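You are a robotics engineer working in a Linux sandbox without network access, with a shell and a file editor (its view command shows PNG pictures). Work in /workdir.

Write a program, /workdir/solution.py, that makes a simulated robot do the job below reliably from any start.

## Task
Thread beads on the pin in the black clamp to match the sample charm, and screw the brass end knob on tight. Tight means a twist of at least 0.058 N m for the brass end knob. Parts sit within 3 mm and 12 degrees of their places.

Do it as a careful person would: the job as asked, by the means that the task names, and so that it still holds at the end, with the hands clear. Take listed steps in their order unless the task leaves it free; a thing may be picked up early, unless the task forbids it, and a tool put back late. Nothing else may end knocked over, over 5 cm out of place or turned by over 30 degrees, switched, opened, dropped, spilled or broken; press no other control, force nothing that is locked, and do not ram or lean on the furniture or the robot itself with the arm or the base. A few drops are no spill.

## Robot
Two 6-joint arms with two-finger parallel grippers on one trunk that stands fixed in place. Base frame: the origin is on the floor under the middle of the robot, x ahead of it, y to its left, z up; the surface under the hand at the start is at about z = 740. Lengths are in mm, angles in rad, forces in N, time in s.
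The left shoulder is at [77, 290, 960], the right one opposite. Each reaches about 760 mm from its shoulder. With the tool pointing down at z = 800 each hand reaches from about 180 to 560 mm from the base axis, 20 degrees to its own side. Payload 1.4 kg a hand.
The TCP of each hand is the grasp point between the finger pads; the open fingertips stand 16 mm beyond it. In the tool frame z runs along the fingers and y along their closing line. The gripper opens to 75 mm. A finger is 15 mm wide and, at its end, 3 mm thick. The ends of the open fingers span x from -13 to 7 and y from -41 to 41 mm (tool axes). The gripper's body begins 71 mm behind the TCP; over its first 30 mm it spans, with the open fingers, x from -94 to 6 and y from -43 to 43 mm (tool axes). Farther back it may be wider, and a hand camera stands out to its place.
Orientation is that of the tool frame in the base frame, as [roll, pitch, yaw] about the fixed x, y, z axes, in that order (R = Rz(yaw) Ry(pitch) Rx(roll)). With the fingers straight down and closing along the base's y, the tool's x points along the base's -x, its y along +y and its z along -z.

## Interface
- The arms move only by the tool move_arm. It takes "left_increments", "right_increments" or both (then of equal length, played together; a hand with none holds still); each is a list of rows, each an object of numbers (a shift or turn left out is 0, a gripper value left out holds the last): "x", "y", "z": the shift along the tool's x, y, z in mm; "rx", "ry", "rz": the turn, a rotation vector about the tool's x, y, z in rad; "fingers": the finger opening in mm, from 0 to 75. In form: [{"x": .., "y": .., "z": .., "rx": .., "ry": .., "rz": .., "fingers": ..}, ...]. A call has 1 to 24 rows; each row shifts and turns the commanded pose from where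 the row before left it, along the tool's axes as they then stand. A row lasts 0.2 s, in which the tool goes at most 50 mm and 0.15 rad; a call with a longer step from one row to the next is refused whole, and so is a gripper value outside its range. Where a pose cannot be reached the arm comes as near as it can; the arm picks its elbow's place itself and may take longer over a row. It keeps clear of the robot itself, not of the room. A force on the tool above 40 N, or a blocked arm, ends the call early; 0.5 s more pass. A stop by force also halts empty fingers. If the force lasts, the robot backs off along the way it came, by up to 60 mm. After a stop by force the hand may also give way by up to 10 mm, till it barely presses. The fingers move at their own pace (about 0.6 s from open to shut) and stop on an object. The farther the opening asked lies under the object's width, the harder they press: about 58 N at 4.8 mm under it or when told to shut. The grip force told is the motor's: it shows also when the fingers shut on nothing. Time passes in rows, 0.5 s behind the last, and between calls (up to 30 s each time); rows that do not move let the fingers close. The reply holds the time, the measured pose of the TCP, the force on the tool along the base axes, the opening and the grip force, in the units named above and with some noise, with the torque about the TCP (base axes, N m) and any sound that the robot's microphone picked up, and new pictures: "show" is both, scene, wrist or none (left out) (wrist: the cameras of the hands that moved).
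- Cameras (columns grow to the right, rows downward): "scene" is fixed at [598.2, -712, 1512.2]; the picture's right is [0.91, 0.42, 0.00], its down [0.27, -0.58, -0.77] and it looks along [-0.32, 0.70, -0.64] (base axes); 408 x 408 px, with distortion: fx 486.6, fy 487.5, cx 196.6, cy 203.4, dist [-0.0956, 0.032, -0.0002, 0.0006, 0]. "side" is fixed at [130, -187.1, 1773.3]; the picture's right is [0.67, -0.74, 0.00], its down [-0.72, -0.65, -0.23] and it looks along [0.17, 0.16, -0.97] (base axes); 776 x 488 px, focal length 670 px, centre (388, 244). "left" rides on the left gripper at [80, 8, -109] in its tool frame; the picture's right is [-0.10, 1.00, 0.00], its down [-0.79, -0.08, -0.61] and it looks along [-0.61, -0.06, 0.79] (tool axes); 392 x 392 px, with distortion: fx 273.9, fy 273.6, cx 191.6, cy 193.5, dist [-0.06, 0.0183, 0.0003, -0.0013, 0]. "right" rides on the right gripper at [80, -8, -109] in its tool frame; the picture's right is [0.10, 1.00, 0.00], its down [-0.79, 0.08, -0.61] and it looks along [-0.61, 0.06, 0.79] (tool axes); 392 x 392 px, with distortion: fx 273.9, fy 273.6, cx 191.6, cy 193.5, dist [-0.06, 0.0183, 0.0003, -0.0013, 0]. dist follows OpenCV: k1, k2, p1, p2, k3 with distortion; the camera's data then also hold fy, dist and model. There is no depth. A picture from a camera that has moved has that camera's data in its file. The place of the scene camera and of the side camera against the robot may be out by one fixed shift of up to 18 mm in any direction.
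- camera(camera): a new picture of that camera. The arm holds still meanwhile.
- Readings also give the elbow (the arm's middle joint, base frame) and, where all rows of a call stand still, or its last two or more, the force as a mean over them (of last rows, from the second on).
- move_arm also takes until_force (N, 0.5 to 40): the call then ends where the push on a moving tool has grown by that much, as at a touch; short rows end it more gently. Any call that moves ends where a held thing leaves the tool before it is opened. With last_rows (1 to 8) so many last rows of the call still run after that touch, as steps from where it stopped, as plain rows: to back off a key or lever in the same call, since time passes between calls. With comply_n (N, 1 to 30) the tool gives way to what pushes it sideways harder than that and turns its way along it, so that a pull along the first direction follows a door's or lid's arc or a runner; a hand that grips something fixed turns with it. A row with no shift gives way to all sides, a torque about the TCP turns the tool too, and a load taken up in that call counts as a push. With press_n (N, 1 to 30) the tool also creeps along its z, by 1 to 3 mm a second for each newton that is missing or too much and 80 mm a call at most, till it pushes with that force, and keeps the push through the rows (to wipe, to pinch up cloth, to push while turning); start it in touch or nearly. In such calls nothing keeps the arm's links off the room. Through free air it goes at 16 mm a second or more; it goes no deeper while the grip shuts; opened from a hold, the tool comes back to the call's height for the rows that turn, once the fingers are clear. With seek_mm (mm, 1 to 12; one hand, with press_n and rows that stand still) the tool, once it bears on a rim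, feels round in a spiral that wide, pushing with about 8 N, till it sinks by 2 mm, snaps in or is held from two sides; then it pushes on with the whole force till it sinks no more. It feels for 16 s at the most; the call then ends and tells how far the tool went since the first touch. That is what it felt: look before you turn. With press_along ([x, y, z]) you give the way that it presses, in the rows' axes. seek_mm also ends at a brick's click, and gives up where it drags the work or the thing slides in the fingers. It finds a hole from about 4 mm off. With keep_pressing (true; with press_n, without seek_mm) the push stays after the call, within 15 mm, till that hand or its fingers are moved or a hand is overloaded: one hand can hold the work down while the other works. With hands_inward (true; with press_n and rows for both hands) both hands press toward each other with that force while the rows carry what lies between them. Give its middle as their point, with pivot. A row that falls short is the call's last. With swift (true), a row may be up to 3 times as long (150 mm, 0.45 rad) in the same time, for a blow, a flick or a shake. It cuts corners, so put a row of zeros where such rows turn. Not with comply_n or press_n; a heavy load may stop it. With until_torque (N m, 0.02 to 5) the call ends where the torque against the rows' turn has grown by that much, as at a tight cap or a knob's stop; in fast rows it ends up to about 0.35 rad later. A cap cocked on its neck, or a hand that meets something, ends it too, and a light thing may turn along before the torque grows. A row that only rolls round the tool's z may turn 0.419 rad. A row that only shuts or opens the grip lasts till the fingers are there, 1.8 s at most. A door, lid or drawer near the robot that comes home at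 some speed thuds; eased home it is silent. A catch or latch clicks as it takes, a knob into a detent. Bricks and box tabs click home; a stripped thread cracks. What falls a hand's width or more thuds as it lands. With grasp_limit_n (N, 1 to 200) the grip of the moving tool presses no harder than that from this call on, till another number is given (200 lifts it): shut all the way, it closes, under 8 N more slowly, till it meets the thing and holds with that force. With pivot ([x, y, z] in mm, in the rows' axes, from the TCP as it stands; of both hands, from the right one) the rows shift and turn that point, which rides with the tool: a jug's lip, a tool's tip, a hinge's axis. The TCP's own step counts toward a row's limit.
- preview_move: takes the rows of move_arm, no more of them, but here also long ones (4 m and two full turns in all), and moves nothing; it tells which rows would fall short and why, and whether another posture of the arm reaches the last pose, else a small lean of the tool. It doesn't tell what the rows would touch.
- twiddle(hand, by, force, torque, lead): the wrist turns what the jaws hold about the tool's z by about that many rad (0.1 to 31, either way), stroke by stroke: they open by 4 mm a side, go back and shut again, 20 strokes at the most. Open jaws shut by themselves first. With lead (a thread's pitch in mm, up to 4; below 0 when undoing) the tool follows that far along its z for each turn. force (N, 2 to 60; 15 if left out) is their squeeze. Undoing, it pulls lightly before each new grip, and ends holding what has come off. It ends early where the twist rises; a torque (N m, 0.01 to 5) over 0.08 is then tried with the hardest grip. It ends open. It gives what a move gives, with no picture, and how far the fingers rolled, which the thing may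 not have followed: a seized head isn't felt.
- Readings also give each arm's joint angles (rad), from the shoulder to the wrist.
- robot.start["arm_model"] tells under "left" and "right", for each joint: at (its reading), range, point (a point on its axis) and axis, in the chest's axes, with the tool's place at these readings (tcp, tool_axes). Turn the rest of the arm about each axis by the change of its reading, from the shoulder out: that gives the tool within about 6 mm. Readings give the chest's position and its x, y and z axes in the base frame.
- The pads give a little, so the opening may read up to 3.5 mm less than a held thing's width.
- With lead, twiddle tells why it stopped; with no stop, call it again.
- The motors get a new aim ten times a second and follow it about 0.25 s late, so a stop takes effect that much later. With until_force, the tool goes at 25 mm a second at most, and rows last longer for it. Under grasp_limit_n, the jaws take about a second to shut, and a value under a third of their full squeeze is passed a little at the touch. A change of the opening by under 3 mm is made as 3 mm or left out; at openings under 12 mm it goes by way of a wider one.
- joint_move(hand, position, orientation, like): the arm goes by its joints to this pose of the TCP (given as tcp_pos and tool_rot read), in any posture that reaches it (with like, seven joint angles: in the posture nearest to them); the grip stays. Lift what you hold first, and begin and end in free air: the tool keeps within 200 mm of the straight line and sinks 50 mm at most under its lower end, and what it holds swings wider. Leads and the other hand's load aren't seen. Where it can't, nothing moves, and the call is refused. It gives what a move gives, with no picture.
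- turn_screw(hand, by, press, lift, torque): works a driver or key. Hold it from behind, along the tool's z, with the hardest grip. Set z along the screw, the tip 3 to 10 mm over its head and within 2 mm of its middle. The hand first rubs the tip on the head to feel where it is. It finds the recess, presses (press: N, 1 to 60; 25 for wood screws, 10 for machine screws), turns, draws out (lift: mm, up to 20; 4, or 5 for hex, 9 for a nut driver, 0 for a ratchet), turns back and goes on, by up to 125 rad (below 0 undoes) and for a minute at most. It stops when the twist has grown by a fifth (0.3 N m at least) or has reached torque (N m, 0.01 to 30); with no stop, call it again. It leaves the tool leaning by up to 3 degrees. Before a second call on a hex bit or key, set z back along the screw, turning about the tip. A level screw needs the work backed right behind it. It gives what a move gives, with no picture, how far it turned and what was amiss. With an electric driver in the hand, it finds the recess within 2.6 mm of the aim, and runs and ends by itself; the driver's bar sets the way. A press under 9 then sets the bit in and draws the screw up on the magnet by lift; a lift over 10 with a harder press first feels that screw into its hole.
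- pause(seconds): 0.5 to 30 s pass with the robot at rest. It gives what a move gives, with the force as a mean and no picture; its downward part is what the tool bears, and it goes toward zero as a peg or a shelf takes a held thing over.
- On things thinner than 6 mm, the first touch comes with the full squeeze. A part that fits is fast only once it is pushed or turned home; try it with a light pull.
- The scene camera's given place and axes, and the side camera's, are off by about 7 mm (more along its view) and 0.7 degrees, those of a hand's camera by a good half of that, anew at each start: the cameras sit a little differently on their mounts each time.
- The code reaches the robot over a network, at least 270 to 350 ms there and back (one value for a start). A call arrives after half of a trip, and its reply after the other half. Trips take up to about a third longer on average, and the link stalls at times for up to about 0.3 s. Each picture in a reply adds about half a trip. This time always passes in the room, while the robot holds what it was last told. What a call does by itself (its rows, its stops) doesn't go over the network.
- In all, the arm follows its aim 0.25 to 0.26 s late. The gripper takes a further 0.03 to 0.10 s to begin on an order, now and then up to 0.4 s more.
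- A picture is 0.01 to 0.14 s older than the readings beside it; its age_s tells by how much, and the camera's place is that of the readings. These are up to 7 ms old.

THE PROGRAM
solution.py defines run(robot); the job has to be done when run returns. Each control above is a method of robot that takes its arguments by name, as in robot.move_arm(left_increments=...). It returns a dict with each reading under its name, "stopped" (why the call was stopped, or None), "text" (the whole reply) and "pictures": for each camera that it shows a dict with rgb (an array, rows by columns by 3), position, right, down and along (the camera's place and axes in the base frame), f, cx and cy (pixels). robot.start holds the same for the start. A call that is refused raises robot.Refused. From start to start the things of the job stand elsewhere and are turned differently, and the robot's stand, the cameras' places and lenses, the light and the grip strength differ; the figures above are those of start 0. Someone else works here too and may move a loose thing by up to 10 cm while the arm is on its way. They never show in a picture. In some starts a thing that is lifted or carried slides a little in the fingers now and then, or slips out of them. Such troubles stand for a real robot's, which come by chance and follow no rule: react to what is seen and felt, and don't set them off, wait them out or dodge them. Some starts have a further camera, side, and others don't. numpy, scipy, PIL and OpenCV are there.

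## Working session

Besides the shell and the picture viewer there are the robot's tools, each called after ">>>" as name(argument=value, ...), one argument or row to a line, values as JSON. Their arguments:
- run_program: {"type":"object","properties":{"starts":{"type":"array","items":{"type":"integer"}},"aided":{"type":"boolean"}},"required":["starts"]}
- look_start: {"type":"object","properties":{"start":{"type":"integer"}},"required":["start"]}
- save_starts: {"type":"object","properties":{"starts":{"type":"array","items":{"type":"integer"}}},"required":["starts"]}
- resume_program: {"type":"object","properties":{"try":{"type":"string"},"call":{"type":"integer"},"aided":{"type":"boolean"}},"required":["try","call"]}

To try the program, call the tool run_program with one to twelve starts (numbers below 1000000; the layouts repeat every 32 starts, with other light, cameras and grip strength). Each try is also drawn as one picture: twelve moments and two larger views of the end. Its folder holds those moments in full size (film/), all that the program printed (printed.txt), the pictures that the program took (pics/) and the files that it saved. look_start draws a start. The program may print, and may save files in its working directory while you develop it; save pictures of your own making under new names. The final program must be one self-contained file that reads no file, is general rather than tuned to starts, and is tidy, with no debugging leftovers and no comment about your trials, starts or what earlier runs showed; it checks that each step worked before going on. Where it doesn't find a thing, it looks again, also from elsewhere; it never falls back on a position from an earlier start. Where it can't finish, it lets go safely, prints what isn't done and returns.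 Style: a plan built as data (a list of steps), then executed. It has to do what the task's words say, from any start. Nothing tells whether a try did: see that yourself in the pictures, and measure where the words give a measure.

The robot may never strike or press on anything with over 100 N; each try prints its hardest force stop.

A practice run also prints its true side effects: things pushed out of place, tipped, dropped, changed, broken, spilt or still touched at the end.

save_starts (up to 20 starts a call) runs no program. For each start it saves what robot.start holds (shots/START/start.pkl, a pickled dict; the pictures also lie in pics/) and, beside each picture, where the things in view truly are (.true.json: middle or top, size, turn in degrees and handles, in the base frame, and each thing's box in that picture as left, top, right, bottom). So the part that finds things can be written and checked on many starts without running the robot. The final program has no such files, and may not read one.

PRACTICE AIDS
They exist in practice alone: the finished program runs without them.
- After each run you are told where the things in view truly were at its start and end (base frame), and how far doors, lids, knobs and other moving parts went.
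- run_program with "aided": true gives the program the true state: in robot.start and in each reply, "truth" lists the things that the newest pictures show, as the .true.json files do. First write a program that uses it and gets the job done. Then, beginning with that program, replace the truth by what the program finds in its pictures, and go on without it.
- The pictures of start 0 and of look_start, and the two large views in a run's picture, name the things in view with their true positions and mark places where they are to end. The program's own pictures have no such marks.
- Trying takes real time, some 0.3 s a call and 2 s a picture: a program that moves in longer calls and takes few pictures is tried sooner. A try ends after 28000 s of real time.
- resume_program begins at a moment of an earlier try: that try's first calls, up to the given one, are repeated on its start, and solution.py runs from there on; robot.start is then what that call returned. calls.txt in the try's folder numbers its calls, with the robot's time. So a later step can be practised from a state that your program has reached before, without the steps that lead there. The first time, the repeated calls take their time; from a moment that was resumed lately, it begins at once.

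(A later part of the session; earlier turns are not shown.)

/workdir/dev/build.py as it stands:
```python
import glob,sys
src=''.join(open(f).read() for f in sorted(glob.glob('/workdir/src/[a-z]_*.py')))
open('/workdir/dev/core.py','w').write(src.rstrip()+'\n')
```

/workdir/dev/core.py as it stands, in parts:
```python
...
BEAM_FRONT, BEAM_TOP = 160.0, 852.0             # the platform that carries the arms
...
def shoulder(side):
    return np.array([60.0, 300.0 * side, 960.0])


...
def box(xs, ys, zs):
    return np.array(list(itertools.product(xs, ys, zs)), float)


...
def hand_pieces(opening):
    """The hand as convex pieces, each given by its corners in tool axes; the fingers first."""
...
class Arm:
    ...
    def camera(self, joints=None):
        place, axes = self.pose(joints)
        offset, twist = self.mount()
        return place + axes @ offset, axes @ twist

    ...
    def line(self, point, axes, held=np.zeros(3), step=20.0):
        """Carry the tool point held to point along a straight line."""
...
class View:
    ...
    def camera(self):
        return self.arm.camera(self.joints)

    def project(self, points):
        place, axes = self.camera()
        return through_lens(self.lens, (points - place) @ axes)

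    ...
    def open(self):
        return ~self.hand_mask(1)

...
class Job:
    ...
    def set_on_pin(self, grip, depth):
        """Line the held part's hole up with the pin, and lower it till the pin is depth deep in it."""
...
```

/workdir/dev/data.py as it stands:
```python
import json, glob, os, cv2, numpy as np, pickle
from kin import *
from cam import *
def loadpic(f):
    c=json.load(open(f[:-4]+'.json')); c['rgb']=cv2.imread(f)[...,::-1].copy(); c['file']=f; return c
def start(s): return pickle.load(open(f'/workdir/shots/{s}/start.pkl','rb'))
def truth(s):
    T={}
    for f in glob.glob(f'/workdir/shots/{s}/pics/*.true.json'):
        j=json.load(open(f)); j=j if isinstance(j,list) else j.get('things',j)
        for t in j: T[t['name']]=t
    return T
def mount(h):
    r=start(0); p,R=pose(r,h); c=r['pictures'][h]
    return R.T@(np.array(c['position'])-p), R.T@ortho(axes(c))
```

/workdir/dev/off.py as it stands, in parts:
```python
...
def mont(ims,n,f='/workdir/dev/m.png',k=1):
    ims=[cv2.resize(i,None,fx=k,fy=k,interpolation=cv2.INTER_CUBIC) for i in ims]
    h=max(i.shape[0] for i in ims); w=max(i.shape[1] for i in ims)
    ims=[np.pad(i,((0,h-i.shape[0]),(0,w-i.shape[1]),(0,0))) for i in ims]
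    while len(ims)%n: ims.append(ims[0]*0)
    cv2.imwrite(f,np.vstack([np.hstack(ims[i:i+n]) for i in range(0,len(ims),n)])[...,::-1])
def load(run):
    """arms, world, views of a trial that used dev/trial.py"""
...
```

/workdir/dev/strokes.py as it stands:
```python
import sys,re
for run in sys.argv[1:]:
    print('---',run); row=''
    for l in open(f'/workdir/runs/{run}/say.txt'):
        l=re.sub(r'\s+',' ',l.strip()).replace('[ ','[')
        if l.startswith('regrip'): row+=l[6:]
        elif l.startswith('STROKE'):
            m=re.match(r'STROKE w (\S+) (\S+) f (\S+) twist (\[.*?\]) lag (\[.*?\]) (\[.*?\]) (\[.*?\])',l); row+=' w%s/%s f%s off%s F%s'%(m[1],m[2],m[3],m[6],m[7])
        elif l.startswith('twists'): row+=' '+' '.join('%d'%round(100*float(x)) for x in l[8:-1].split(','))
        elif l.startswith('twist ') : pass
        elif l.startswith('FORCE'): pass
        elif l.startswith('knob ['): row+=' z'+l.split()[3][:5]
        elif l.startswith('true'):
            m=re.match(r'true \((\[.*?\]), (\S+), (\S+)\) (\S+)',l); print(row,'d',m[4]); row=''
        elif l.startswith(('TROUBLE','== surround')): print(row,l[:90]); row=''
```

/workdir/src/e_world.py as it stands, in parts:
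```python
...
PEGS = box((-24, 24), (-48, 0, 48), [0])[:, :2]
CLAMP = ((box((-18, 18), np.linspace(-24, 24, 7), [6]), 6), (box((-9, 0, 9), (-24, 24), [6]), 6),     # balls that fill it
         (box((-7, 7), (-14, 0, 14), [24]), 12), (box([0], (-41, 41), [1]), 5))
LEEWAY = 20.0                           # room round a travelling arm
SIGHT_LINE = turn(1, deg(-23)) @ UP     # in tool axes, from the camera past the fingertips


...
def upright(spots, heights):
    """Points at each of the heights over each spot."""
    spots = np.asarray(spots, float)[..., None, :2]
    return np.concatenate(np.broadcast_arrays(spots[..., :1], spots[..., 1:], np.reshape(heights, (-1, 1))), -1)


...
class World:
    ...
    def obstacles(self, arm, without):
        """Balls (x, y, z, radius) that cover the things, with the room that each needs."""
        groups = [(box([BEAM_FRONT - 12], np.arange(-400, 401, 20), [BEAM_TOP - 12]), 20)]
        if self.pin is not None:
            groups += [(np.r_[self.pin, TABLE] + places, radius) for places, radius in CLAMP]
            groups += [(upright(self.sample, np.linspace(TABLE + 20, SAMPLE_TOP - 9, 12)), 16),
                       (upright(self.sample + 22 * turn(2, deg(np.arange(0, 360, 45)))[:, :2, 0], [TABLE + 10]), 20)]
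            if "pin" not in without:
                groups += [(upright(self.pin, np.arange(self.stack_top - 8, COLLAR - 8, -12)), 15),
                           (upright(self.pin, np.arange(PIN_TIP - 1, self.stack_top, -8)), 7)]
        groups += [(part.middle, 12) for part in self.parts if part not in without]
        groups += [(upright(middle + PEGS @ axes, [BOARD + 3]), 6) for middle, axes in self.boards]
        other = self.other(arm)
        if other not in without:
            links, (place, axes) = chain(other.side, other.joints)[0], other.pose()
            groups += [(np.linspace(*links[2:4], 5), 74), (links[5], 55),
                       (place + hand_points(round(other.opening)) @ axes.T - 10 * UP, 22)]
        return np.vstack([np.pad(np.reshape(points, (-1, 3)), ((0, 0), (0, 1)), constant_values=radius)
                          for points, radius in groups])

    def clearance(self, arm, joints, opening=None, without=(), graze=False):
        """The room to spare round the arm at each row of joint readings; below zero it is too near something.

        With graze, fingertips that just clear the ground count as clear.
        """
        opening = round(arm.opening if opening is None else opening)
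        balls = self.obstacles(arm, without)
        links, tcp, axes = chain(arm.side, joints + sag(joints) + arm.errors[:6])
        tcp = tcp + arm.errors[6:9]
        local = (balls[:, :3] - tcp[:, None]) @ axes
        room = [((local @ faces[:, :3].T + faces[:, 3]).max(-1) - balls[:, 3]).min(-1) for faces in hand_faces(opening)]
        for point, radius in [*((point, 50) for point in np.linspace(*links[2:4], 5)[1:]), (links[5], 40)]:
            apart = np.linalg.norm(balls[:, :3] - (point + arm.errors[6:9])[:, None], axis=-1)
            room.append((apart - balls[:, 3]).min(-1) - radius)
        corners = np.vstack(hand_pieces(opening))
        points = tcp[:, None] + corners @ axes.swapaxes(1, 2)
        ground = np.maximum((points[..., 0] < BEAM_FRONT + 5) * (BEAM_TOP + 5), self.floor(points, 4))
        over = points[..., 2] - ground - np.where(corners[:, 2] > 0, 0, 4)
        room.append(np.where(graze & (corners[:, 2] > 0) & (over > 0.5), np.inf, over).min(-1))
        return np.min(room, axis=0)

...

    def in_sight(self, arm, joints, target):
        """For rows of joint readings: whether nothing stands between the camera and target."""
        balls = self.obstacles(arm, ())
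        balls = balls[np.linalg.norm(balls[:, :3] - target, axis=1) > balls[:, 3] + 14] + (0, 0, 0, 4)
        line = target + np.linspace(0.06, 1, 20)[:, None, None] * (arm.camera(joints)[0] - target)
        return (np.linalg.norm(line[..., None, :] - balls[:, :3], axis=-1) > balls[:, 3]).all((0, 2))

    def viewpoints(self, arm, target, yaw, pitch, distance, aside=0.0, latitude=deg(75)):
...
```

```bash
cd /workdir; cat dev/t67.py dev/trial.py dev/full.py dev/off.py dev/dry.py
```

```text
from off import *
import sys,re
def nums(s): return np.array([float(x) for x in re.findall(r'-?\d+\.?\d*',s)])
def sets(run):
    """yields (first view index, list of (held, miss)) for each set_on_pin"""
    txt=open(f'/workdir/runs/{run}/say.txt').read()
    for m in re.finditer(r'== set_on_pin.*?pic=(\d+)\n(.*?)(?=\n== |\Z)',txt,re.S):
        rows=[]
        for l in m.group(2).split('\n'):
            if l.startswith(' hold'): h=nums(l)[:3]
            if l.startswith(' measure'): rows.append((h,nums(l.split('miss')[1]),nums(l)[:3]))
        yield int(m.group(1)),rows
if __name__=='__main__':
  for run in sys.argv[1:]:
    A,W,V,L=load(run)
    for first,rows in sets(run):
        E=[]; name=None
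        for k,(h,miss,f) in enumerate(rows):
            own,side=V[first+2*k],V[first+2*k+1]; T={**side.meta['truth'],**own.meta['truth']}
            place,axes=own.arm.pose(own.joints); mid=place+axes@h
            c=[t for n,t in T.items() if (n.endswith('bead') or 'knob' in n) and np.linalg.norm(t['centre']-mid)<14 and t['centre'][2]>905]
            if not c or not 5<miss[2]<22: continue
            t=c[0]; name=t['name']; pin=np.array(L['truth']['charm pin']['centre']) if L['truth']['charm pin']['tilt']==0 else np.array(V[30].meta['truth'].get('charm pin',{'centre':[365,20,0]})['centre'])
            own.arm.joints=own.joints; own.arm.play=np.zeros(6); way=own.arm.sinking_way(h)
            yaw=np.arctan2(-axes[0,1],axes[1,1]); R=C.turn(2,yaw)
            true=(pin-(np.array(t['centre'])+miss[2]*way))@R
            E.append(np.r_[true[:2]-miss[:2],t['centre'][2]-t['size'][2]/2-900-miss[2],t['tilt'],miss[2]])
            d=np.r_[W.pin,908]-side.camera()[0]; ang=np.degrees(C.wrap(np.arctan2(d[1],d[0])-yaw))
        if E:
            E=np.array(E); print(run[4:],'%-18s'%name,own.arm.name[0],'pitch %2.0f yaw %4.0f ang %4.0f far %3.0f n %2d'%(np.degrees(np.arccos(-axes[2,2])),np.degrees(yaw),ang,np.linalg.norm(d),len(E)),'err',E[:,:3].mean(0).round(1),'sd',E[:,:2].std(0).round(1),'tilt %.0f'%E[:,3].mean())
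"""helpers for trials: logs the views for offline use"""
import core as C, numpy as np, pickle, time, traceback
from arm import watchdog
np.set_printoptions(precision=2,suppress=True,linewidth=200)
LOG=[]; SHIFT=[]; JUMPS=[]; TAG=['']; TRUTH={}
_look=C.Arm.look
def note(r):
    for t in r.get('truth',[]): TRUTH[t['name']]=t
class _Tap:
    def __init__(s,robot): s.robot=robot
    def camera(s,**k):
        s.r=s.robot.camera(**k); return s.r
def look(self):
    robot=self.robot; self.robot=tap=_Tap(robot); old=self.joints
    try: v=_look(self)
    finally: self.robot=robot
    r=tap.r; note(r); v.index=len(LOG)+1
    SHIFT.append(C.forward(self.side,self.joints)[0]-C.forward(self.side,old)[0])
    LOG.append(dict(arm=self.name,joints=v.joints,opening=v.opening,errors=self.errors.copy(),tint=self.table_tint,tag=TAG[0],truth={t['name']:t for t in r.get('truth',[])},width=self.reading('width')))
    return v
C.Arm.look=look
def save(**k): pickle.dump(dict(views=LOG,**k),open('log.pkl','wb'))
SENT=[]
_send=C.Arm.send
def send(self,rows,via=None,**o):
    before=self.joints.copy(); t=self.reply['t']
    try: _send(self,rows,via,**o)
    finally: SENT.append(dict(arm=self.name,before=before,command=self.command.copy(),after=self.joints.copy(),rows=len(rows),tag=TAG[0],force=self.reply.get(self.name+'_mean force'),torque=self.reading('wrist_torque'),t=self.reply['t']))
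C.Arm.send=send
_jump=C.Arm.jump
def jump(self,joints):
    before=self.joints.copy(); t=self.reply['t']
    try: _jump(self,joints)
    except C.Trouble as e: say('JUMP refused',e); raise
    JUMPS.append(dict(arm=self.name,before=before,after=self.joints.copy(),dt=self.reply['t']-t,tag=TAG[0]))
C.Arm.jump=jump
def save(**k): pickle.dump(dict(views=LOG,sent=SENT,shift=SHIFT,jumps=JUMPS,**k),open('log.pkl','wb'))
import builtins
_out=open('say.txt','w')
def say(*a):
    print(*a,file=_out); _out.flush()
C.say=say
def tr(n):
    t=TRUTH.get(n); return t and (t['centre'],t['yaw'],t['tilt'])
def restore(J,run,**k):
    """take over what an earlier try had learnt"""
    L=pickle.load(open(f'/workdir/runs/{run}/log.pkl','rb')); W=J.world
    for a in J.arms:
        m=[v for v in L['views'] if v['arm']==a.name][-1]; a.errors=m['errors']; a.table_tint=m['tint']; a.opening=round(a.reading('width')); a.jump(a.joints)
    W.pin,W.sample,W.boards=L['pin'],L['sample'],L['boards']; TRUTH.update(L['truth'])
    off=np.r_[W.pin-TRUTH['charm pin']['centre'][:2],0]; P={}
    for n,t in TRUTH.items():
        if (n.endswith('bead') or 'knob' in n) and t['centre'][2]<770:
            P[n]=C.Part({'brass':'gold','yellow':'gold'}.get(n.split()[0],n.split()[0]),t['centre']+off); W.parts.append(P[n])
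    return P
"""the whole job with logging; aided only for the log"""
from trial import *
import os, re
KN='brass end knob'
def now(J): return max(a.reply['t'] for a in J.arms)
def run_logged(robot, extra=None, limit=5400):
    watchdog(limit); J=C.Job(robot); W=J.world; note(robot.start)
    def wrap(cls,name):
        f=getattr(cls,name)
        def g(*a,**k):
            d=' '.join(x if isinstance(x,str) else getattr(x,'name',None) or getattr(x,'colour','') for x in a[1:])
            TAG[0]=name+' '+d; say('== %s %s t=%.0f pic=%d'%(name,d,now(J),len(LOG)))
            try: return f(*a,**k)
            except Exception as e:
                if not isinstance(e,C.Trouble): say(traceback.format_exc())
                raise
        setattr(cls,name,g)
    for n in 'get_ready survey read_sample make_way thread inspect put_down set_on_pin seat_knob surround check_charm clear_hands recover'.split(): wrap(C.Job,n)
    pick=C.Job.pick
    def pick_(s,g):
        TAG[0]='pick'; p=g.part
        near=min((t for n,t in TRUTH.items() if n.endswith('bead') or n==KN),key=lambda t:np.linalg.norm(t['centre']-p.middle),default=None)
        say('== pick',p.colour,p.shape.name,g.arm.name,np.degrees([g.yaw,g.pitch]),'open %.0f cost %.1f t=%.0f pic=%d'%(g.opening,g.cost,now(J),len(LOG)),p.middle,near and (near['name'],near['centre'],near['yaw'],near['tilt']))
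        return pick(s,g)
    C.Job.pick=pick_
    sb=C.swing_back; last=[None]
    def swing_back(*a):
        sb(*a); t=tr(KN)
        if t: say(' true',t,None if last[0] is None else (last[0]-t[1]+30)%360-30); last[0]=t[1]
    C.swing_back=swing_back
    take=C.Arm.take
    def take_(s,reply,via=None):
        take(s,reply,via)
        for l in reply['text'].split('\n'):
            if re.search('sound|crack|thud|click',l,re.I): say('SOUND',l)
        if reply['stopped']: say('STOPPED',s.name,reply['stopped'])
    C.Arm.take=take_
    try:
        undone=C.execute(J,C.preparation(J))
        say('world',W.pin,W.sample,tr('charm pin'),tr('sample charm'),len(W.boards),[(p.colour,p.middle[:2].round()) for p in W.parts])
        undone=undone or C.execute(J,C.assembly(J))
        print('undone',undone,'t=%.0f cpu=%.0f'%(now(J),time.process_time())); say('END',undone,now(J))
        if extra and not undone: extra(J)
    except BaseException as e: say(traceback.format_exc()); print(repr(e))
    save(pin=W.pin,sample=W.sample,boards=W.boards,truth=TRUTH,mounts={a.name:(a.camera_place,a.camera_axes) for a in J.arms})
def harder(J):
    knob=J.knob_on_pin(); st=J.surround(knob); say('idle',C.idle_twist(st,knob)); C.swing_back(st,knob,0)
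    for f in (10,15,20,25,30,30,40,40,58,58):
        say('FORCE',f,C.turn_knob(st,knob,f)); C.swing_back(st,knob,0)
    J.clear_hands()
"""offline helpers"""
import core as C, numpy as np, glob, cv2, pickle, time
from data import loadpic, truth, start
np.set_printoptions(precision=2,suppress=True,linewidth=200)
class Fake:
    def __init__(s,n): s.start=start(n%32)
def arms(n):
    r=Fake(n); return [C.Arm(r,h) for h in C.SIDES]
def views(run,A,sel=slice(1,None)):
    V=[]
    for a in A:
        for f in sorted(glob.glob(f'{run}/pics/*_{a.name}.png'))[sel]:
            v=C.View(a,loadpic(f)); moved=v.joints-a.joints; a.play=np.clip(a.play-moved,-C.PLAY,C.PLAY); a.joints=v.joints.copy(); v.joints=v.joints+a.play; a_play=a.play; a.play=np.zeros(6); V.append(v)
    return V
COL=dict(red=(255,0,0),teal=(0,255,200),blue=(0,0,255),gold=(255,255,0),cream=(255,0,255))
def draw(v,k=1):
    im=v.rgb.astype(np.uint8).copy()
    cs=cv2.findContours(v.hand_mask(0).astype(np.uint8),cv2.RETR_LIST,cv2.CHAIN_APPROX_NONE)[0]; cv2.drawContours(im,cs,-1,(0,255,0),1)
    for b in v.blobs: cv2.circle(im,tuple(int(x) for x in b.pixel),14,COL[b.colour],1)
    return im
def mont(ims,n,f='/workdir/dev/m.png',k=1):
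    ims=[cv2.resize(i,None,fx=k,fy=k,interpolation=cv2.INTER_CUBIC) for i in ims]
    h=max(i.shape[0] for i in ims); w=max(i.shape[1] for i in ims)
    ims=[np.pad(i,((0,h-i.shape[0]),(0,w-i.shape[1]),(0,0))) for i in ims]
    while len(ims)%n: ims.append(ims[0]*0)
    cv2.imwrite(f,np.vstack([np.hstack(ims[i:i+n]) for i in range(0,len(ims),n)])[...,::-1])
def load(run):
    """arms, world, views of a trial that used dev/trial.py"""
    run=f'/workdir/runs/{run}' if not run.startswith('/') else run
    L=pickle.load(open(run+'/log.pkl','rb')); s=int(run.split('start')[1]); A=arms(s); by={a.name:a for a in A}
    files=[f for f in sorted(glob.glob(run+'/pics/*.png'),key=lambda f:int(f.split('/')[-1].split('_')[0])) if f.endswith(('left.png','right.png')) and not f.split('/')[-1].startswith('000')]
    files=files[-len(L['views']):]
    V=[]
    for n,(p,ax) in L.get('mounts',{}).items(): by[n].camera_place,by[n].camera_axes=p,ax
    for f,m in zip(files,L['views']):
        a=by[m['arm']]; v=C.View(a,loadpic(f)); v.joints=m['joints']; v.opening=m['opening']; v.tag=m['tag']; v.meta=m; v.file=f; V.append(v)
        a.errors=m['errors']; a.table_tint=m['tint']
    for a in A:
        own=[v for v in V if v.arm is a][:10]
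        if a.table_tint is None and own: a.table_tint=C.table_tint(own)
    W=C.World(A); W.pin,W.sample,W.boards=L['pin'],L['sample'],L['boards']
    return A,W,V,L
def crop(v,p,r=30,k=4,im=None):
    u=v.project(np.array(p,float)); im=v.rgb if im is None else im
    return cv2.resize(cv2.getRectSubPix(im.astype(np.uint8),(2*r,2*r),(float(u[0]),float(u[1]))),None,fx=k,fy=k,interpolation=cv2.INTER_CUBIC)
"""all planning of the job on a true layout, with ideal arms and no pictures"""
from t25 import *
from core import *
import sys, traceback
C.say=lambda *a: None
OUT=[]; DIST=[0]
def follow(self,path,*a,**k):
    path=np.vstack([self.joints,path]); assert joint_room(path).min()>-0.01, 'limit'
    self.joints=path[-1].copy(); DIST[0]+=1
def fingers(self,o,force=None):
    self.opening=o or HELD[0]; self.reply=dict(self.reply); self.reply[self.name+'_width']=self.opening; return self.opening
class V:
    def __init__(s,a): s.arm=a
HELD=[20]
Arm.follow=follow; Arm.fingers=fingers; Arm.look=lambda s:V(s); Arm.jump=lambda s,j:None; Arm.halt=lambda s:None
def settle(s,point,held=np.zeros(3),*a,**k): s.line(point,s.pose()[1],held); return True
Arm.settle=settle
def identify_(world,part,views): part.shape,part.axes=part.true
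def grasp_(grip):
    a,p=grip.arm,grip.part; a.line(p.middle,grip.axes,grip.held); grip.part_axes; HELD[0]=p.shape.width-.8; a.fingers(0)
    OUT.append('%s%.0f(%.1f)'%(a.name[0],np.degrees(grip.pitch),grip.cost)); LAST[0]=grip
def touch_(arm,middle,held):
    arm.line(middle,arm.pose()[1],held); g=LAST[0]; ax=arm.pose()[1]@g.part_axes; ax=ax*(1,-1,-1) if ax[2,2]<0 and g.part.shape is not KNOB else ax; t=np.degrees(np.arccos(min(ax[2,2],1)))
    if t<20: ax=turn(2,np.arctan2(ax[1,0],ax[0,0]))
    elif g.part.shape is BARREL: ax=along(unit(ax[:,2]*(1,1,0)))
    g.part.true=(g.part.shape,ax); OUT.append('>%s@%.0f,%.0f t%.0f'%(np.degrees(np.arcsin(-arm.pose()[1][2,0])).round().astype(int),*middle[:2],t))
LAST=[0]
C.identify=identify_; C.grasp=grasp_; C.touch_down=touch_; C.check_hold=lambda *a,**k:None; C.sight=lambda *a:None
def line_up(s,o):
    r=s.tip-s.watcher.camera()[0]; s.arm.line(s.tip+GAP*UP,s.axes,s.grip.mouth)
    az=s.arm.side*np.degrees(wrap(np.arctan2(r[1],r[0])-s.yaw)); el=np.degrees(np.arcsin(-unit(r)[2])); d=np.linalg.norm(r)
    if not 115<az<155 or el>42 or d>300: OUT.append('[az%.0f el%.0f d%.0f]'%(az,el,d))
Lineup.line_up=line_up; Lineup.enter=lambda s,d:s.arm.line(s.tip-d*UP,s.axes,s.grip.mouth) or True
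C.bare_pin=lambda *a:0; C.front_colours=lambda *a:np.ones(5); World.find_parts=lambda s,v:None
C.read_charm=lambda *a:[('red',ROUND),('cream',CUBE),('teal',BARREL),('gold',ROUND),('blue',CUBE),('cream',ROUND)]
def kop(s): s.look_round(np.r_[s.world.pin,902],deg([-30,30]),deg(30),200); return Part('gold',np.r_[s.world.pin,903],shape=KNOB,axes=np.eye(3))
Job.knob_on_pin=kop
C.swing_back=lambda st,k,rise:swing(st,k.middle+rise*UP,KNOB_HOLD,st.end,st.start)
C.turn_knob=lambda st,k,*a:swing(st,k.middle,KNOB_HOLD,st.start,st.end)
def screw(s):
    k=s.seat_knob(); st=s.surround(k); C.turn_knob(st,k); s.withdraw(st.arm)
Job.screw_on_knob=screw
for s in map(int,sys.argv[1:]):
    W,P=world(s)
    if W is None or any(n not in P for n in NEED): print(s,'unknown',W and [n for n in NEED if n not in P]); continue
    J=Job(Fake(s)); J.arms=W.arms; J.world=W; rng=np.random.default_rng(s); OUT.clear(); t=time.process_time()
    for n,p in P.items():
        p.colour={'brass':'gold','yellow':'gold'}.get(p.colour,p.colour); p.yellowness=0.5 if 'knob' in n else 0.8
        ax=p.axes if p.tilt<10 else turn(2,rng.uniform(0,6.28))@turn(1,deg(p.tilt)); p.true=(p.shape,ax); p.shape=p.axes=None
    sp=box(np.arange(270,571,30),np.arange(-270,271,30),[TABLE]); rings=sp[:,None]+36*turn(2,deg(np.arange(0,360,30)))[:,:,0]
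    W.bare_spots=sp[(W.floor(rings,5)==TABLE).all(1),:2]
    try:
        J.read_sample(); plan=assembly(J)
        for st in plan:
            u=execute(J,[st]); OUT.append('|')
            if u: OUT.append('FAIL'); break
    except Exception: traceback.print_exc()
    print(s,W.pin.astype(int),' '.join(OUT),'%.0fs'%(time.process_time()-t),flush=True)
```

```bash
cd /workdir; for r in 023_start41 023_start49 023_start58 023_start40; do echo $r; timeout 100 python dev/strokes.py $r 2>&1 | cut -c1-170 | awk '{a[NR]=$0} END{print NR " lines"; for(i=NR-6;i<=NR;i++) print a[i]}'; done; cd dev; timeout 300 python t67.py 023_start41 023_start49 023_start58 023_start40 | grep -i knob
```

```text
023_start41
26 lines
 [-0.31 -0.64 -1.12] 14 10 5 9 w16.1/15.7 f19.3 off[-0.37 -0.69 0.05] F[-4.92, -4.54, 0.33] z899.3 d 113.0
 [0.68 0.39 1.45] 6 7 7 4 w15.7/15.7 f39.9 off[-0.41 -2.21 -0.89] F[-5.38, -5.01, -0.04] z899.1 d 39.0
 [0.12 -0.96 1.54] 9 6 3 7 w15.7/15.7 f19.0 off[-0.31 -0.55 -1.1 ] F[-5.13, -4.73, -0.36] z898.8 d 110.0
 [0.33 0.03 -1.71] 7 10 8 9 w16.1/15.7 f19.8 off[0.87 -1.49 -1.47] F[-4.87, -3.98, 0.2] z900.1 d 1.0
 [-0.13 0.84 0.69] 11 14 8 10 w15.7/15.7 f40.1 off[0.41 -1.59 -0.66] F[-4.19, -3.41, -0.01] z899.4 d 0.0
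 [-0.27 0.66 1.73] 30 29 19 24 w15.7/15.7 f38.2 off[-1.14 -0.39 -0.6 ] F[-5.2, -4.29, -0.29] z900.1 d 16.0
 [-0.48 -0.34 -0.92] 28 29 21 26 w15.7/15.7 f39.5 off[-1.47 1.19 0.23] F[-2.88, -2.88, 0.59] z899.7 d 2.0
023_start49
29 lines
 [-0.15 -0.58 0.39] 6 5 8 8 w16.0/16.0 f16.7 off[0.24 -0.91 -0.07] F[-6.56, -6.33, -0.14] z898.7 d 101.0
 [-1.14 -0.36 -1.7 ] 6 6 10 8 w15.6/15.6 f16.8 off[0.39 0.02 -0.28] F[-6.89, -6.94, 0.23] z898.5 d 101.0
 [0.61 -1.03 0.93] 11 5 8 9 w16.0/16.0 f16.2 off[0. -0.12 -0.43] F[-6.28, -6.43, 0.08] z897.8 d 97.0
 [-1. -0.84 1.03] 12 10 7 11 w16.0/15.6 f16.3 off[-0.43 1.4 -0.41] F[-6.61, -6.39, -0.41] z898.2 d 85.0
 [-0.31 0.34 -1.89] 19 11 16 13 w16.0/16.0 f17.1 off[0.04 0.91 -0.54] F[-6.92, -6.1, 0.02] z898.6 d 78.0
 [1.48 0.25 -1.01] 25 18 15 15 w16.0/16.0 f34.8 off[-0.71 0.25 -0.71] F[-6.69, -6.12, 0.04] z899.2 d 31.0
 [0.73 -0.27 0.75] 29 25 17 19 w16.0/15.6 f34.4 off[0.54 1.24 -0.15] F[-6.16, -6.27, 0.03] z899.2 d 14.0
023_start58
26 lines
 [-0.17 0.09 -1.1 ] 7 5 2 4 w15.7/15.7 f15.5 off[-1.88 -2.71 -0.08] F[-4.77, 1.59, 0.22] z898.1 d 121.0
 [-0.73 -0.39 0.18] 1 6 6 2 w16.2/16.0 f16.4 off[-1.35 -1.74 -0.23] F[-6.31, 2.13, 0.01] z898.1 d 120.0
 [0.44 0.13 -1.72] 6 6 0 4 w16.0/15.8 f15.7 off[-0.68 -1.98 -0.06] F[-4.38, 1.05, 0.01] z897.5 d 119.0
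 [0.03 -1.47 -0.88] 10 9 6 8 w15.7/15.7 f15.8 off[-1.85 -1.18 -0.16] F[-6.79, 2.22, -0.03] z898.0 d 120.0
 [-0.17 -0.47 -0.44] 12 11 9 9 w15.7/15.7 f33.5 off[-0.29 -1.45 0.04] F[-7.15, 2.65, 0.03] z898.0 d 40.0
 [0.57 -0.97 -0.8 ] 20 11 14 6 w15.8/15.8 f32.9 off[-0.07 -1. 0.24] F[-7.32, 2.95, 0.12] z898.0 d 40.0
 [0.42 -0.95 -1.31] 23 15 13 10 w15.8/15.5 f32.8 off[0.37 -1.39 -0.26] F[-7.13, 2.6, 0.05] z897.8 d 8.0
023_start40
26 lines
 [-0.66 -0.44 -0.77] 9 6 8 4 w16.2/16.2 f17.3 off[-1.26 -2.28 -0.67] F[-6.53, -6.07, -0.2] z899.2 d 120.0
 [0.8 0.44 -1.77] 7 7 8 7 w15.7/15.7 f17.1 off[-0.36 -1.39 -0.08] F[-6.91, -6.0, -0.1] z899.4 d 120.0
 [-0.54 -0.65 -1.2 ] 5 3 3 8 w16.2/16.2 f16.8 off[-1.29 -1.48 -0.45] F[-7.06, -6.08, -0.26] z899.1 d 119.0
 [-0.08 0.96 -1.65] 10 11 8 7 w16.2/15.7 f16.3 off[-0.79 0.07 -0.49] F[-6.76, -5.46, -0.45] z899.9 d 105.0
 [0.61 0.64 -1.34] 19 14 13 14 w16.2/16.2 f17.1 off[0.39 0.15 -0.22] F[-6.79, -5.95, -0.04] z899.8 d 74.0
 [1.69 0.43 0.49] 27 19 13 15 w16.0/15.4 f34.6 off[0.94 -0.88 0.3 ] F[-5.42, -5.49, 0.08] z900.1 d 11.0
 [0.26 -0.44 0.49] 20 15 15 14 w15.7/15.7 f34.6 off[0.3 -0.5 -0.03] F[-6.84, -5.73, -0.06] z899.8 d 18.0
start41 brass end knob     r pitch 24 yaw   71 ang -144 far 254 n  6 err [-1.  -0.6 -1.1] sd [0.6 0.1] tilt 3
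start49 brass end knob     r pitch 40 yaw   57 ang -140 far 228 n  9 err [-0.6 -0.4 -0.1] sd [0.9 0.4] tilt 1
start58 brass end knob     l pitch 21 yaw  -66 ang  142 far 250 n  5 err [-0.2  0.1 -2.5] sd [0.2 0.2] tilt 2
start40 brass end knob     l pitch 26 yaw  -71 ang  135 far 254 n  5 err [-0.  0. -2.] sd [0.2 0.3] tilt 1
```

```bash
cd /workdir; cat > dev/t90.py <<'EOF'
import sys,re,glob,numpy as np
np.set_printoptions(precision=1,suppress=True,linewidth=200)
def nums(s): return np.array([float(x) for x in re.findall(r'-?\d+\.?\d*',s)])
for f in sorted(glob.glob('/workdir/runs/02[0-9]*/say.txt')):
    txt=open(f).read(); m=re.search(r'world \[(.*?)\]',txt)
    if not m: continue
    pin=nums(m[1]); out=[]
    for m in re.finditer(r'== set_on_pin.*?pic=(\d+)\n(.*?)(?=\n== |\Z)',txt,re.S):
        L=m[2].split('\n'); own=None; n=0
        for i,l in enumerate(L):
            if l.startswith(' measure'): prev=globals().get('cur'); cur=nums(l.split('tip')[1].split('miss')[0]); far=nums(l)[0]; own=own if own is not None else far
            if l.startswith(' SUNK'): n+=1; last=(prev-np.r_[pin,900],nums(l)[:4])
        if n: out.append('%d:f%.1f t%s s%s'%(n,own,last[0],last[1]))
    print(f.split('/')[3]); print('  '+'\n  '.join(out))
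EOF
python dev/t90.py | tr -s ' ' | sed 's/\[ /[/g' | paste -sd' ' | sed 's/ 02/\n02/g' | cut -c1-520
```

```text
020_start0  1:f1.4 t[0.2 1.3 -0. ] s[11.9 1. -0.4 11.7]  1:f5.3 t[-3.4 -7. 1.9] s[12.4 1. -0. 11.8]  1:f2.2 t[-1.4 -3.9 -1.8] s[13.5 0.9 0.5 13.5]  1:f3.2 t[-0.6 3.2 -0.6] s[11.3 0.5 -0.2 11.6]  1:f5.6 t[-2.2 5.2 -0.3] s[10. 0.9 -0.5 10.7]  1:f6.8 t[-1.3 -5.4 0. ] s[10.9 0.7 0.9 11.6]  5:f2.1 t[-3.5 -4.7 -5.5] s[4.3 0.2 -0.8 4.3]
020_start1  1:f1.0 t[-1.4 -2.2 -2.8] s[11.1 0.1 -0.3 10.2]  1:f1.9 t[-0.2 2.5 1.1] s[10.1 0.2 -0.3 9.1]  1:f1.0 t[-1.4 1.2 -0.9] s[12.5 -0.1 1. 12.3]  9:f5.8 t[-1.9 -6.5 -0.9] s[0.7 -0.6 2.2 0.5]  1:f3.9 t[-1.4 -5.7 -2.6] s[15.7 -0.3 -3.8 14.7]  1:f2.4 t[-1.8 -1.9 -1.5] s[14.1 1. 0.4 14. ]  1:f5.9 t[-0.5 -5.1 -2.9] s[11.6 -0.4 -0.6 11.2]  2:f3.2 t[-1.4 -3.8 2.5] s[5.8 -1.1 -0.9 4.2]
020_start11  1:f-0.3 t[-0.1 -1.5 -0.2] s[13.4 2.2 0.9 14. ]  1:f-0.4 t[-1.1 0.7 -2.4] s[10.6 1.6 -0. 10.8]  1:f1.1 t[0. -2.4 -1.4] s[11.9 2.2 -0.1 12.4]  1:f2.8 t[-2. -2.6 0.9] s[10. 1.9 0.1 9.6]  1:f-0.7 t[-2.5 0.9 -2.1] s[12. 1.5 0. 12.3]  1:f0.8 t[0.4 -3.5 -0.8] s[11.5 0.9 0.1 11.4]  1:f-1.9 t[-1.6 -0.7 -2.2] s[3.3 -0.1 -0.9 3.7]
020_start12  1:f2.9 t[-2.6 -2.9 -2.6] s[13.4 1.1 -0.2 14.1]  1:f2.8 t[-1.9 -3.5 -2. ] s[12.9 2.1 -0.2 13.4]  1:f2.2 t[-0.2 -4.7 -2.7] s[13.9 0.9 -0. 13.9]  1:f-2.1 t[-0.3 1.1 -4.3] s[11.7 -0.3 -0.4 11.3]  1:f-0.3 t[-0.2 1.7 -3.1] s[12.4 0.9 -0.4 12.3]  1:f3.7 t[-2.2 -3. -1.7] s[10.9 0.9 -0.4 11.1]  3:f4.1 t[-4. -1.8 -1.6] s[3.7 0.4 0.1 3.5]
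020_start13  1:f0.0 t[0.8 -2.2 -1.9] s[11.5 1.8 1.4 11.7]  1:f1.3 t[-1.2 4.6 -4.1] s[12. -0.3 0.2 10.7]  1:f1.8 t[-0.5 -2.8 -1.9] s[11.8 2. -0.1 12. ]  1:f0.9 t[-0.3 -1.7 -2.1] s[12. 2.1 0.2 12.6]  1:f-0.0 t[-1.5 1.8 -3. ] s[11.1 -0.1 0.7 10.4]  2:f4.7 t[-1.1 -6. -0.7] s[13.7 1.3 -1. 13.4]  9:f1.4 t[0.6 -1.5 -0.2] s[0.2 0.2 -0.8 0.1]  6:f4.4 t[-1.9 -2.5 -0.5] s[2.9 -2.3 0. 2.1]
020_start25  1:f1.5 t[-2.3 1.4 -0.4] s[10.7 0.2 0.2 9.6]  1:f0.5 t[-0.1 2.7 -1.4] s[10.9 1.4 -0.1 11.4]  1:f0.7 t[-0.6 -4. -1.2] s[13.2 1. -0.1 13.5]  1:f-0.1 t[0.9 -3.6 -1.3] s[12.3 0.7 0.1 11.7]  1:f4.7 t[-2.9 4.3 -0.6] s[10.2 -0.6 0.7 9.9]  1:f0.9 t[-1.2 2.7 -1.3] s[10.1 0.2 0.3 9.7]  1:f0.8 t[-0.8 1.8 -0.7] s[3.4 0.3 0.8 3.1]
020_start3  1:f4.6 t[-1.2 -4.8 0.9] s[12.1 -0.2 -0.6 11.5]  1:f0.1 t[-1.2 1.1 -2.1] s[12.1 0.6 -0.3 12.5]  1:f1.3 t[-0.5 -3.7 -3.2] s[10.6 -0.4 -0.1 9.8]  1:f4.2 t[-2. -4. 1.7] s[17.7 0.1 -1.1 16.5]  1:f2.5 t[-1. -3.9 -1.2] s[14.4 -0.1 -1.3 13.5]  1:f4.5 t[-1.1 -7.8 -0.9] s[12.6 0. -0.4 10.9]  1:f2.9 t[-0.6 -4.2 -2.5] s[2.2 -1.6 -1. 2. ]
020_start5  1:f0.4 t[-1.3 -0.4 -0.6] s[13.5 1.4 -0.1 12.4]  1:f1.3 t[-2.9 0.3 -2.6] s[16.8 0.9 0.2 16.4]  1:f1.5 t[-3.7 0.7 -3. ] s[18.1 0.8 -0. 18.1]  1:f2.0 t[-2.2 0.6 -3.8] s[14.4 0.3 0.5 15.5]  1:f2.3 t[-2.3 3.8 -2.7] s[16.1 0.5 0.9 15.1]  9:f4.5 t[-1.6 -4.3 1. ] s[-1.3 1.9 0.2 -2.2]  1:f0.5 t[-2.3 1.2 -0.3] s[11.2 1.5 -0.1 10.5]  3:f2.3 t[-1.2 -1.4 -0.5] s[3. 0.2 0.8 2.5]
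023_start32  1:f1.0 t[1.7 1.6 -0.9] s[10. 0.1 0.6 9.6]
023_start40  1:f-1.1 t[0.2 -1.2 -4. ] s[9.9 -0.1 -0.3 9.6]  1:f-1.6 t[-0.8 1.7 -2.9] s[9.8 1.6 -0.2 9.5]  1:f1.9 t[0. -3.3 -0.4] s[9.9 0.2 0.2 9.4]  1:f0.2 t[-2.2 -0.4 -2.2] s[10.4 0.5 0.4 10. ]  1:f-0.2 t[-0.6 -0.1 -2.3] s[10.8 1. -0.6 10.7]  1:f4.6 t[0.9 -4.9 -1.5] s[13.6 -0.2 -0.2 13.6]  1:f0.3 t[-1.7 -0. -1.8] s[3.5 -0.4 0. 2.6]
023_start41  1:f-0.6 t[-0.7 -1. -1.3] s[13.7 0.2 0.2 13.8]  1:f1.2 t[0.6 1.9 -0.9] s[11.2 1. -0.6 11. ]  1:f0.1 t[-0.3 -2.3 -2.2] s[12.1 0.6 0.1 13.3]  1:f0.5 t[-0.6 -3.4 -1.6] s[10. 0.1 -0.7 9.3]  1:f4.6 t[-3.3 -3.3 -2.4] s[11.6 1.2 0.2 13.3]  1:f0.2 t[-1. -2.4 -1.6] s[10.9 0.4 0.7 10.3]  1:f3.6 t[-1.1 -3.5 -0.2] s[3.5 0.8 -0.1 3.8]
023_start49  1:f1.6 t[-0.6 -3.1 -3.1] s[11.1 1.2 0.1 11.5]  1:f-2.0 t[-0.7 1.3 -2.9] s[14.4 0.9 -0.8 13.9]  1:f-0.1 t[-0.1 -0.9 -5.3] s[13.1 -0.3 -0.1 13.2]  1:f1.3 t[-0.8 -2.9 -2.3] s[11.2 1. 0.6 10.8]  1:f1.2 t[1. 3.4 -3.8] s[11.6 0.4 0.7 10.6]  1:f0.7 t[-1. -1.3 -3.5] s[13. 0.2 -0.1 12.7]  2:f-0.6 t[1.5 -2.8 -3.1] s[3.7 1.1 -0.7 2.5]
023_start50  1:f0.5 t[-1. -2.3 -2.1] s[12.9 0.8 0.2 13.7]  1:f2.8 t[-2.5 -4.5 -1. ] s[12. 0.1 -0.2 12.1]  1:f3.6 t[-1.4 -4.2 -2.8] s[11.4 0.6 0.2 12.1]  1:f5.1 t[-1.8 -8.1 -2. ] s[11.9 0.8 0.1 13.3]  2:f-1.8 t[-0.5 -2.3 -3.2] s[10.9 1.4 1.1 11.2]  1:f1.1 t[-0.6 -2. -2.3] s[11.4 -0.6 -0.6 11.8]
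023_start55  2:f-2.3 t[0. 1.2 -4.4] s[10.1 0.6 0.1 9.5]  1:f-1.0 t[0.8 2.4 -3. ] s[12.2 0.8 0.3 11.6]  1:f-4.0 t[1.2 0.6 -4.3] s[12.4 0.8 0.2 11.6]  1:f-2.1 t[0.4 1.3 -4.5] s[10.2 -0.2 -0.5 9.2]  1:f-2.0 t[0. -0. -3.8] s[10.4 0.6 -0.4 10.3]  6:f-0.1 t[4.8 -7.9 -5.6] s[10.3 -0.5 1.8 10.6]
023_start56  2:f0.9 t[-1.5 2.1 -2.6] s[10.1 1.2 -0.6 10.8]  2:f0.0 t[-7.6 -2.6 10. ] s[11.6 -1.1 -2.9 10.8]  2:f0.5 t[-1.7 -1.4 -3. ] s[11. 0.8 -0. 11.7]  1:f-0.3 t[-0.6 2.1 -3.1] s[13.2 0.3 -0.5 13.7]  3:f-1.5 t[0.6 5.4 -4. ] s[13.9 -2.4 4. 13.8]  1:f1.2 t[-1. -2.2 -1.3] s[11. 1.4 0.2 10.9]
023_start58  1:f-1.2 t[-2.2 1.2 -3.1] s[10.7 0.1 -0.1 10.7]  1:f3.0 t[-1.2 4.6 -2.5] s[11.1 0.1 0.7 11. ]  1:f-0.5 t[-0.6 4. -4.3] s[10.5 -0. -0.1 10.9]  1:f2.4 t[-1.8 4.4 -3.7] s[10.7 -0.5 -0.1 10.8]  1:f-2.1 t[-0.2 1.8 -4.2] s[10.7 0.4 -0.7 10.5]  1:f1.7 t[-3. 2.5 -3.5] s[11.8 0.2 -0.9 11.5]  1:f0.1 t[-1.1 3. -4. ] s[2.2 0.1 -0.1 2. ]
```

```bash
cd /workdir; grep -E '^(== pick|TROUBLE| berth)' runs/023_start56/say.txt | cut -c1-210 | head -50
```

```text
== pick red round left [-50.  16.] open 35 cost 0.3 t=152 pic=39 [309.09 -37.1  748.59] ('red round bead', [313.0, -35.0, 749.0], -106.0, 0)
== pick cream cube right [72. 36.] open 30 cost 1.2 t=348 pic=74 [331.45 256.45 746.97] ('cream cube bead', [332.0, 259.0, 748.0], 162.0, 0)
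== pick teal barrel right [25. 20.] open 29 cost 0.1 t=596 pic=114 [382.5  -66.5  750.37] ('teal barrel bead', [386.0, -64.0, 751.0], -29.0, 0)
== pick gold round left [-5. 16.] open 35 cost 0.1 t=804 pic=148 [455.94 275.45 747.17] ('yellow round bead', [457.0, 278.0, 749.0], -44.0, 0)
== pick blue cube left [343.  -4.] open 30 cost 3.6 t=999 pic=175 [201.78 181.58 747.84] ('blue cube bead', [204.0, 183.0, 748.0], 74.0, 0)
TROUBLE thread the blue cube bead the blue part is no longer where it was
== pick blue cube left [343. -12.] open 30 cost 3.8 t=1041 pic=181 [201.23 181.53 747.97] ('blue cube bead', [204.0, 183.0, 748.0], 74.0, 0)
TROUBLE thread the blue cube bead the pin does not go into the hole
 berth [450. 270.] [ 25.6 -16. ] tilt 2
TROUBLE thread the blue cube bead the left hand finds no place to look from
== pick blue cube right [80. 44.] open 30 cost 2.1 t=1368 pic=249 [590.56 -80.4  744.13] ('blue cube bead', [595.0, -77.0, 748.0], 4.0, 90)
 berth [ 360. -270.] [-24.29 -28.  ] tilt 158
== pick blue cube right [335.  16.] open 30 cost 0.8 t=1476 pic=262 [ 357.12 -271.71  747.78] ('blue cube bead', [361.0, -269.0, 748.0], -113.0, 180)
== pick cream round left [ 0. -4.] open 35 cost 3.9 t=1578 pic=280 [180.62  97.68 745.92] ('cream round bead', [183.0, 98.0, 749.0], -171.0, 0)
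TROUBLE thread the cream round bead the cream part is no longer where it was
== pick cream round left [ -5. -12.] open 35 cost 3.9 t=1625 pic=287 [181.01  96.97 751.33] ('cream round bead', [183.0, 98.0, 749.0], -171.0, 0)
TROUBLE thread the cream round bead the cream part is no longer where it was
== pick cream round left [ 20. -20.] open 35 cost 5.2 t=1675 pic=294 [180.33  96.64 748.56] ('cream round bead', [183.0, 98.0, 749.0], -171.0, 0)
TROUBLE thread the cream round bead the cream part is no longer where it was
== pick cream round right [ -5. -20.] open 35 cost 1.3 t=1765 pic=307 [180.52  94.7  747.52] ('cream round bead', [184.0, 96.0, 749.0], -173.0, 0)
TROUBLE thread the cream round bead the cream part is no longer where it was
== pick cream round left [-10. -12.] open 35 cost 7.7 t=1876 pic=319 [180.15  95.66 749.22] ('cream round bead', [184.0, 97.0, 749.0], -172.0, 0)
TROUBLE thread the cream round bead the cream part is no longer where it was
```

```bash
cd /workdir; awk '/berth \[450/{f=1} f{print; n++} n>26{exit}' runs/023_start56/say.txt | cut -c1-190; cat runs/023_start56/printed.txt | tail -12 | cut -c1-200
```

```text
 berth [450. 270.] [ 25.6 -16. ] tilt 2
SOUND heard: thud
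== thread blue cube t=1234 pic=217
 threaded? [np.float32(1.0), np.float32(1.0)] [array([0.  , 0.  , 0.  , 0.34, 0.15], dtype=float32), array([0.  , 0.  , 0.  , 0.38, 0.15], dtype=float32)]
== inspect blue t=1240 pic=219
identify right blue barrel [ 331.23 -123.17  759.16] tilt 0 fault 0.09 [0.56 0.13 0.45]
TROUBLE thread the blue cube bead the left hand finds no place to look from
== recover  t=1272 pic=225
== thread blue cube t=1282 pic=225
 threaded? [np.float32(1.0), np.float32(1.0)] [array([0.  , 0.  , 0.  , 0.42, 0.17], dtype=float32), array([0.  , 0.  , 0.  , 0.24, 0.16], dtype=float32)]
== inspect blue t=1346 pic=242
identify right blue cube [590.13 -81.62 745.47] tilt 90 fault 0.27 [1.06 0.75 1.44]
identify right blue cube [590.56 -80.4  744.13] tilt 90 fault 0.23 [1.2  0.65 1.71 0.53 0.91 0.61 1.76]
== pick blue cube right [80. 44.] open 30 cost 2.1 t=1368 pic=249 [590.56 -80.4  744.13] ('blue cube bead', [595.0, -77.0, 748.0], 4.0, 90)
 sight [0.25 0.23 0.1 ] fill 0.69 fault 0.30
 sight [-1.27 -0.38 -0.18] fill 0.69 fault 0.31
 sight [-0.04  0.18  0.06] fill 0.59 fault 0.30
 touch -0.8 [ 0.7   0.09 -2.84] [-3.85, -1.32, 4.66]
 sight [-0.33  0.87  0.  ] fill 0.41 fault 0.32
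 sight [ 0.93 -0.13  0.48] fill 0.45 fault 0.26
 at True [ 0.2  -1.87  0.67]
 sight [0.14 0.02 0.76] fill 0.44 fault 0.29
 at True [-0.92 -1.09  0.78]
 sight [ 0.33 -0.1  -0.89] fill 0.47 fault 0.26
 at True [-0.67 -1.35 -0.17]
 sight [-0.62  0.12  0.57] fill 0.46 fault 0.27
 at True [-0.18 -0.56  0.46]
Trouble at the step 'thread the blue cube bead': the blue part is no longer where it was.
Trouble at the step 'thread the blue cube bead': the pin does not go into the hole.
Trouble at the step 'thread the blue cube bead': the left hand finds no place to look from.
Trouble at the step 'thread the cream round bead': the cream part is no longer where it was.
Trouble at the step 'thread the cream round bead': the cream part is no longer where it was.
Trouble at the step 'thread the cream round bead': the cream part is no longer where it was.
Trouble at the step 'thread the cream round bead': the cream part is no longer where it was.
Trouble at the step 'thread the cream round bead': the cream part is no longer where it was.
undone ['thread the cream round bead', 'screw the end knob on tight', 'compare the charm with the sample', 'take the hands clear'] t=1915 cpu=132
```

```bash
cd /workdir; cp -r src /tmp/src_023; python - <<'EOF'
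import re
def sub(f,a,b,n=1):
    p='/workdir/src/'+f; s=open(p).read(); assert s.count(a)==n,(f,a,s.count(a)); open(p,'w').write(s.replace(a,b))
# A + B: world
sub('e_world.py','''CLAMP = ((box((-18, 18), np.linspace(-24, 24, 7), [6]), 6), (box((-9, 0, 9), (-24, 24), [6]), 6),     # balls that fill it
         (box((-7, 7), (-14, 0, 14), [24]), 12), (box([0], (-41, 41), [1]), 5))
''','''CLAMP = ((box((-18, 18), np.linspace(-24, 24, 7), [6]), 6), (box((-9, 0, 9), (-24, 24), [6]), 6),     # balls that fill it
         (box((-22, 22), (-28, 28), [10]), 2.5), (box((-7, 7), (-14, 0, 14), [24]), 12),
         (box((-8, 0, 8), (-46, -36, 36, 46), [-2]), 5))
FOLDED = 150.0                          # a wrist this near its shoulder's axis is at the robot itself
''')
sub('e_world.py','''        groups = [(box([BEAM_FRONT - 12], np.arange(-400, 401, 20), [BEAM_TOP - 12]), 20)]
''','''        groups = [(box([BEAM_FRONT - 12], np.arange(-400, 401, 20), [BEAM_TOP - 12]), 20),
                  (upright(shoulder(arm.side), [880, 930, 980]), 55)]
''')
sub('e_world.py','''        corners = np.vstack(hand_pieces(opening))
        points = tcp''','''        room.append(np.linalg.norm((links[4] - shoulder(arm.side))[:, :2], axis=1) - FOLDED)
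        corners = np.vstack(hand_pieces(opening))
        points = tcp''')
sub('e_world.py','''    def in_sight(self, arm, joints, target):
        """For rows of joint readings: whether nothing stands between the camera and target."""
        balls = self.obstacles(arm, ())
''','''    def in_sight(self, arm, joints, target, without=()):
        """For rows of joint readings: whether nothing stands between the camera and target."""
        balls = self.obstacles(arm, without)
''')
sub('e_world.py','''        return (np.linalg.norm(line[..., None, :] - balls[:, :3], axis=-1) > balls[:, 3]).all((0, 2))
''','''        past_beam = (line[..., 0] > BEAM_FRONT + 14) | (line[..., 2] > BEAM_TOP + 10)
        return (past_beam & (np.linalg.norm(line[..., None, :] - balls[:, :3], axis=-1) > balls[:, 3]).all(2)).all(0)
''')
EOF
cd dev; cat > t91.py <<'EOF'
from off import *
A,W,V,L=load('023_start56')
ims=[]
for i in (175,176,177,181,182,183,280,281,282,294,295,296,307,308,309):
    v=V[i]; im=v.rgb.astype(np.uint8).copy(); cam=v.camera()[0]
    t=np.array([201.5,181.6,748]) if i<200 else np.array([180.5,97,749])
    u=v.project(t); cv2.circle(im,(int(u[0]),int(u[1])),14,(0,255,0),1)
    for x,z,c in ((160,852,(255,0,0)),(160,740,(255,255,0))):
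        p=v.project(np.c_[np.full(30,x),t[1]+np.linspace(-60,60,30),np.full(30,z)]); cv2.polylines(im,[p.astype(np.int32)],False,c,1)
    print(i,v.tag,cam.round(),'x at 852: %.0f'%(t[0]+(cam[0]-t[0])*(852-t[2])/(cam[2]-t[2]))); ims.append(im)
mont(ims,5,k=0.75)
EOF
timeout 200 python t91.py
```

```text
175 pick [135. 214. 909.] x at 852: 158
176 thread blue cube [353. 188. 970.] x at 852: 273
177 thread blue cube [207.  83. 969.] x at 852: 204
181 pick [153. 207. 920.] x at 852: 172
182 pick [150. 209. 903.] x at 852: 167
183 pick [152. 208. 892.] x at 852: 165
280 pick [107. 110. 906.] x at 852: 132
281 pick [106. 109. 890.] x at 852: 126
282 thread cream round [362. 189. 989.] x at 852: 258
294 pick [142.  95. 925.] x at 852: 158
295 pick [150.  87. 910.] x at 852: 161
296 pick [141.  95. 898.] x at 852: 153
307 pick [148.  94. 921.] x at 852: 161
308 pick [148.  92. 905.] x at 852: 159
309 pick [153.  92. 895.] x at 852: 161
```

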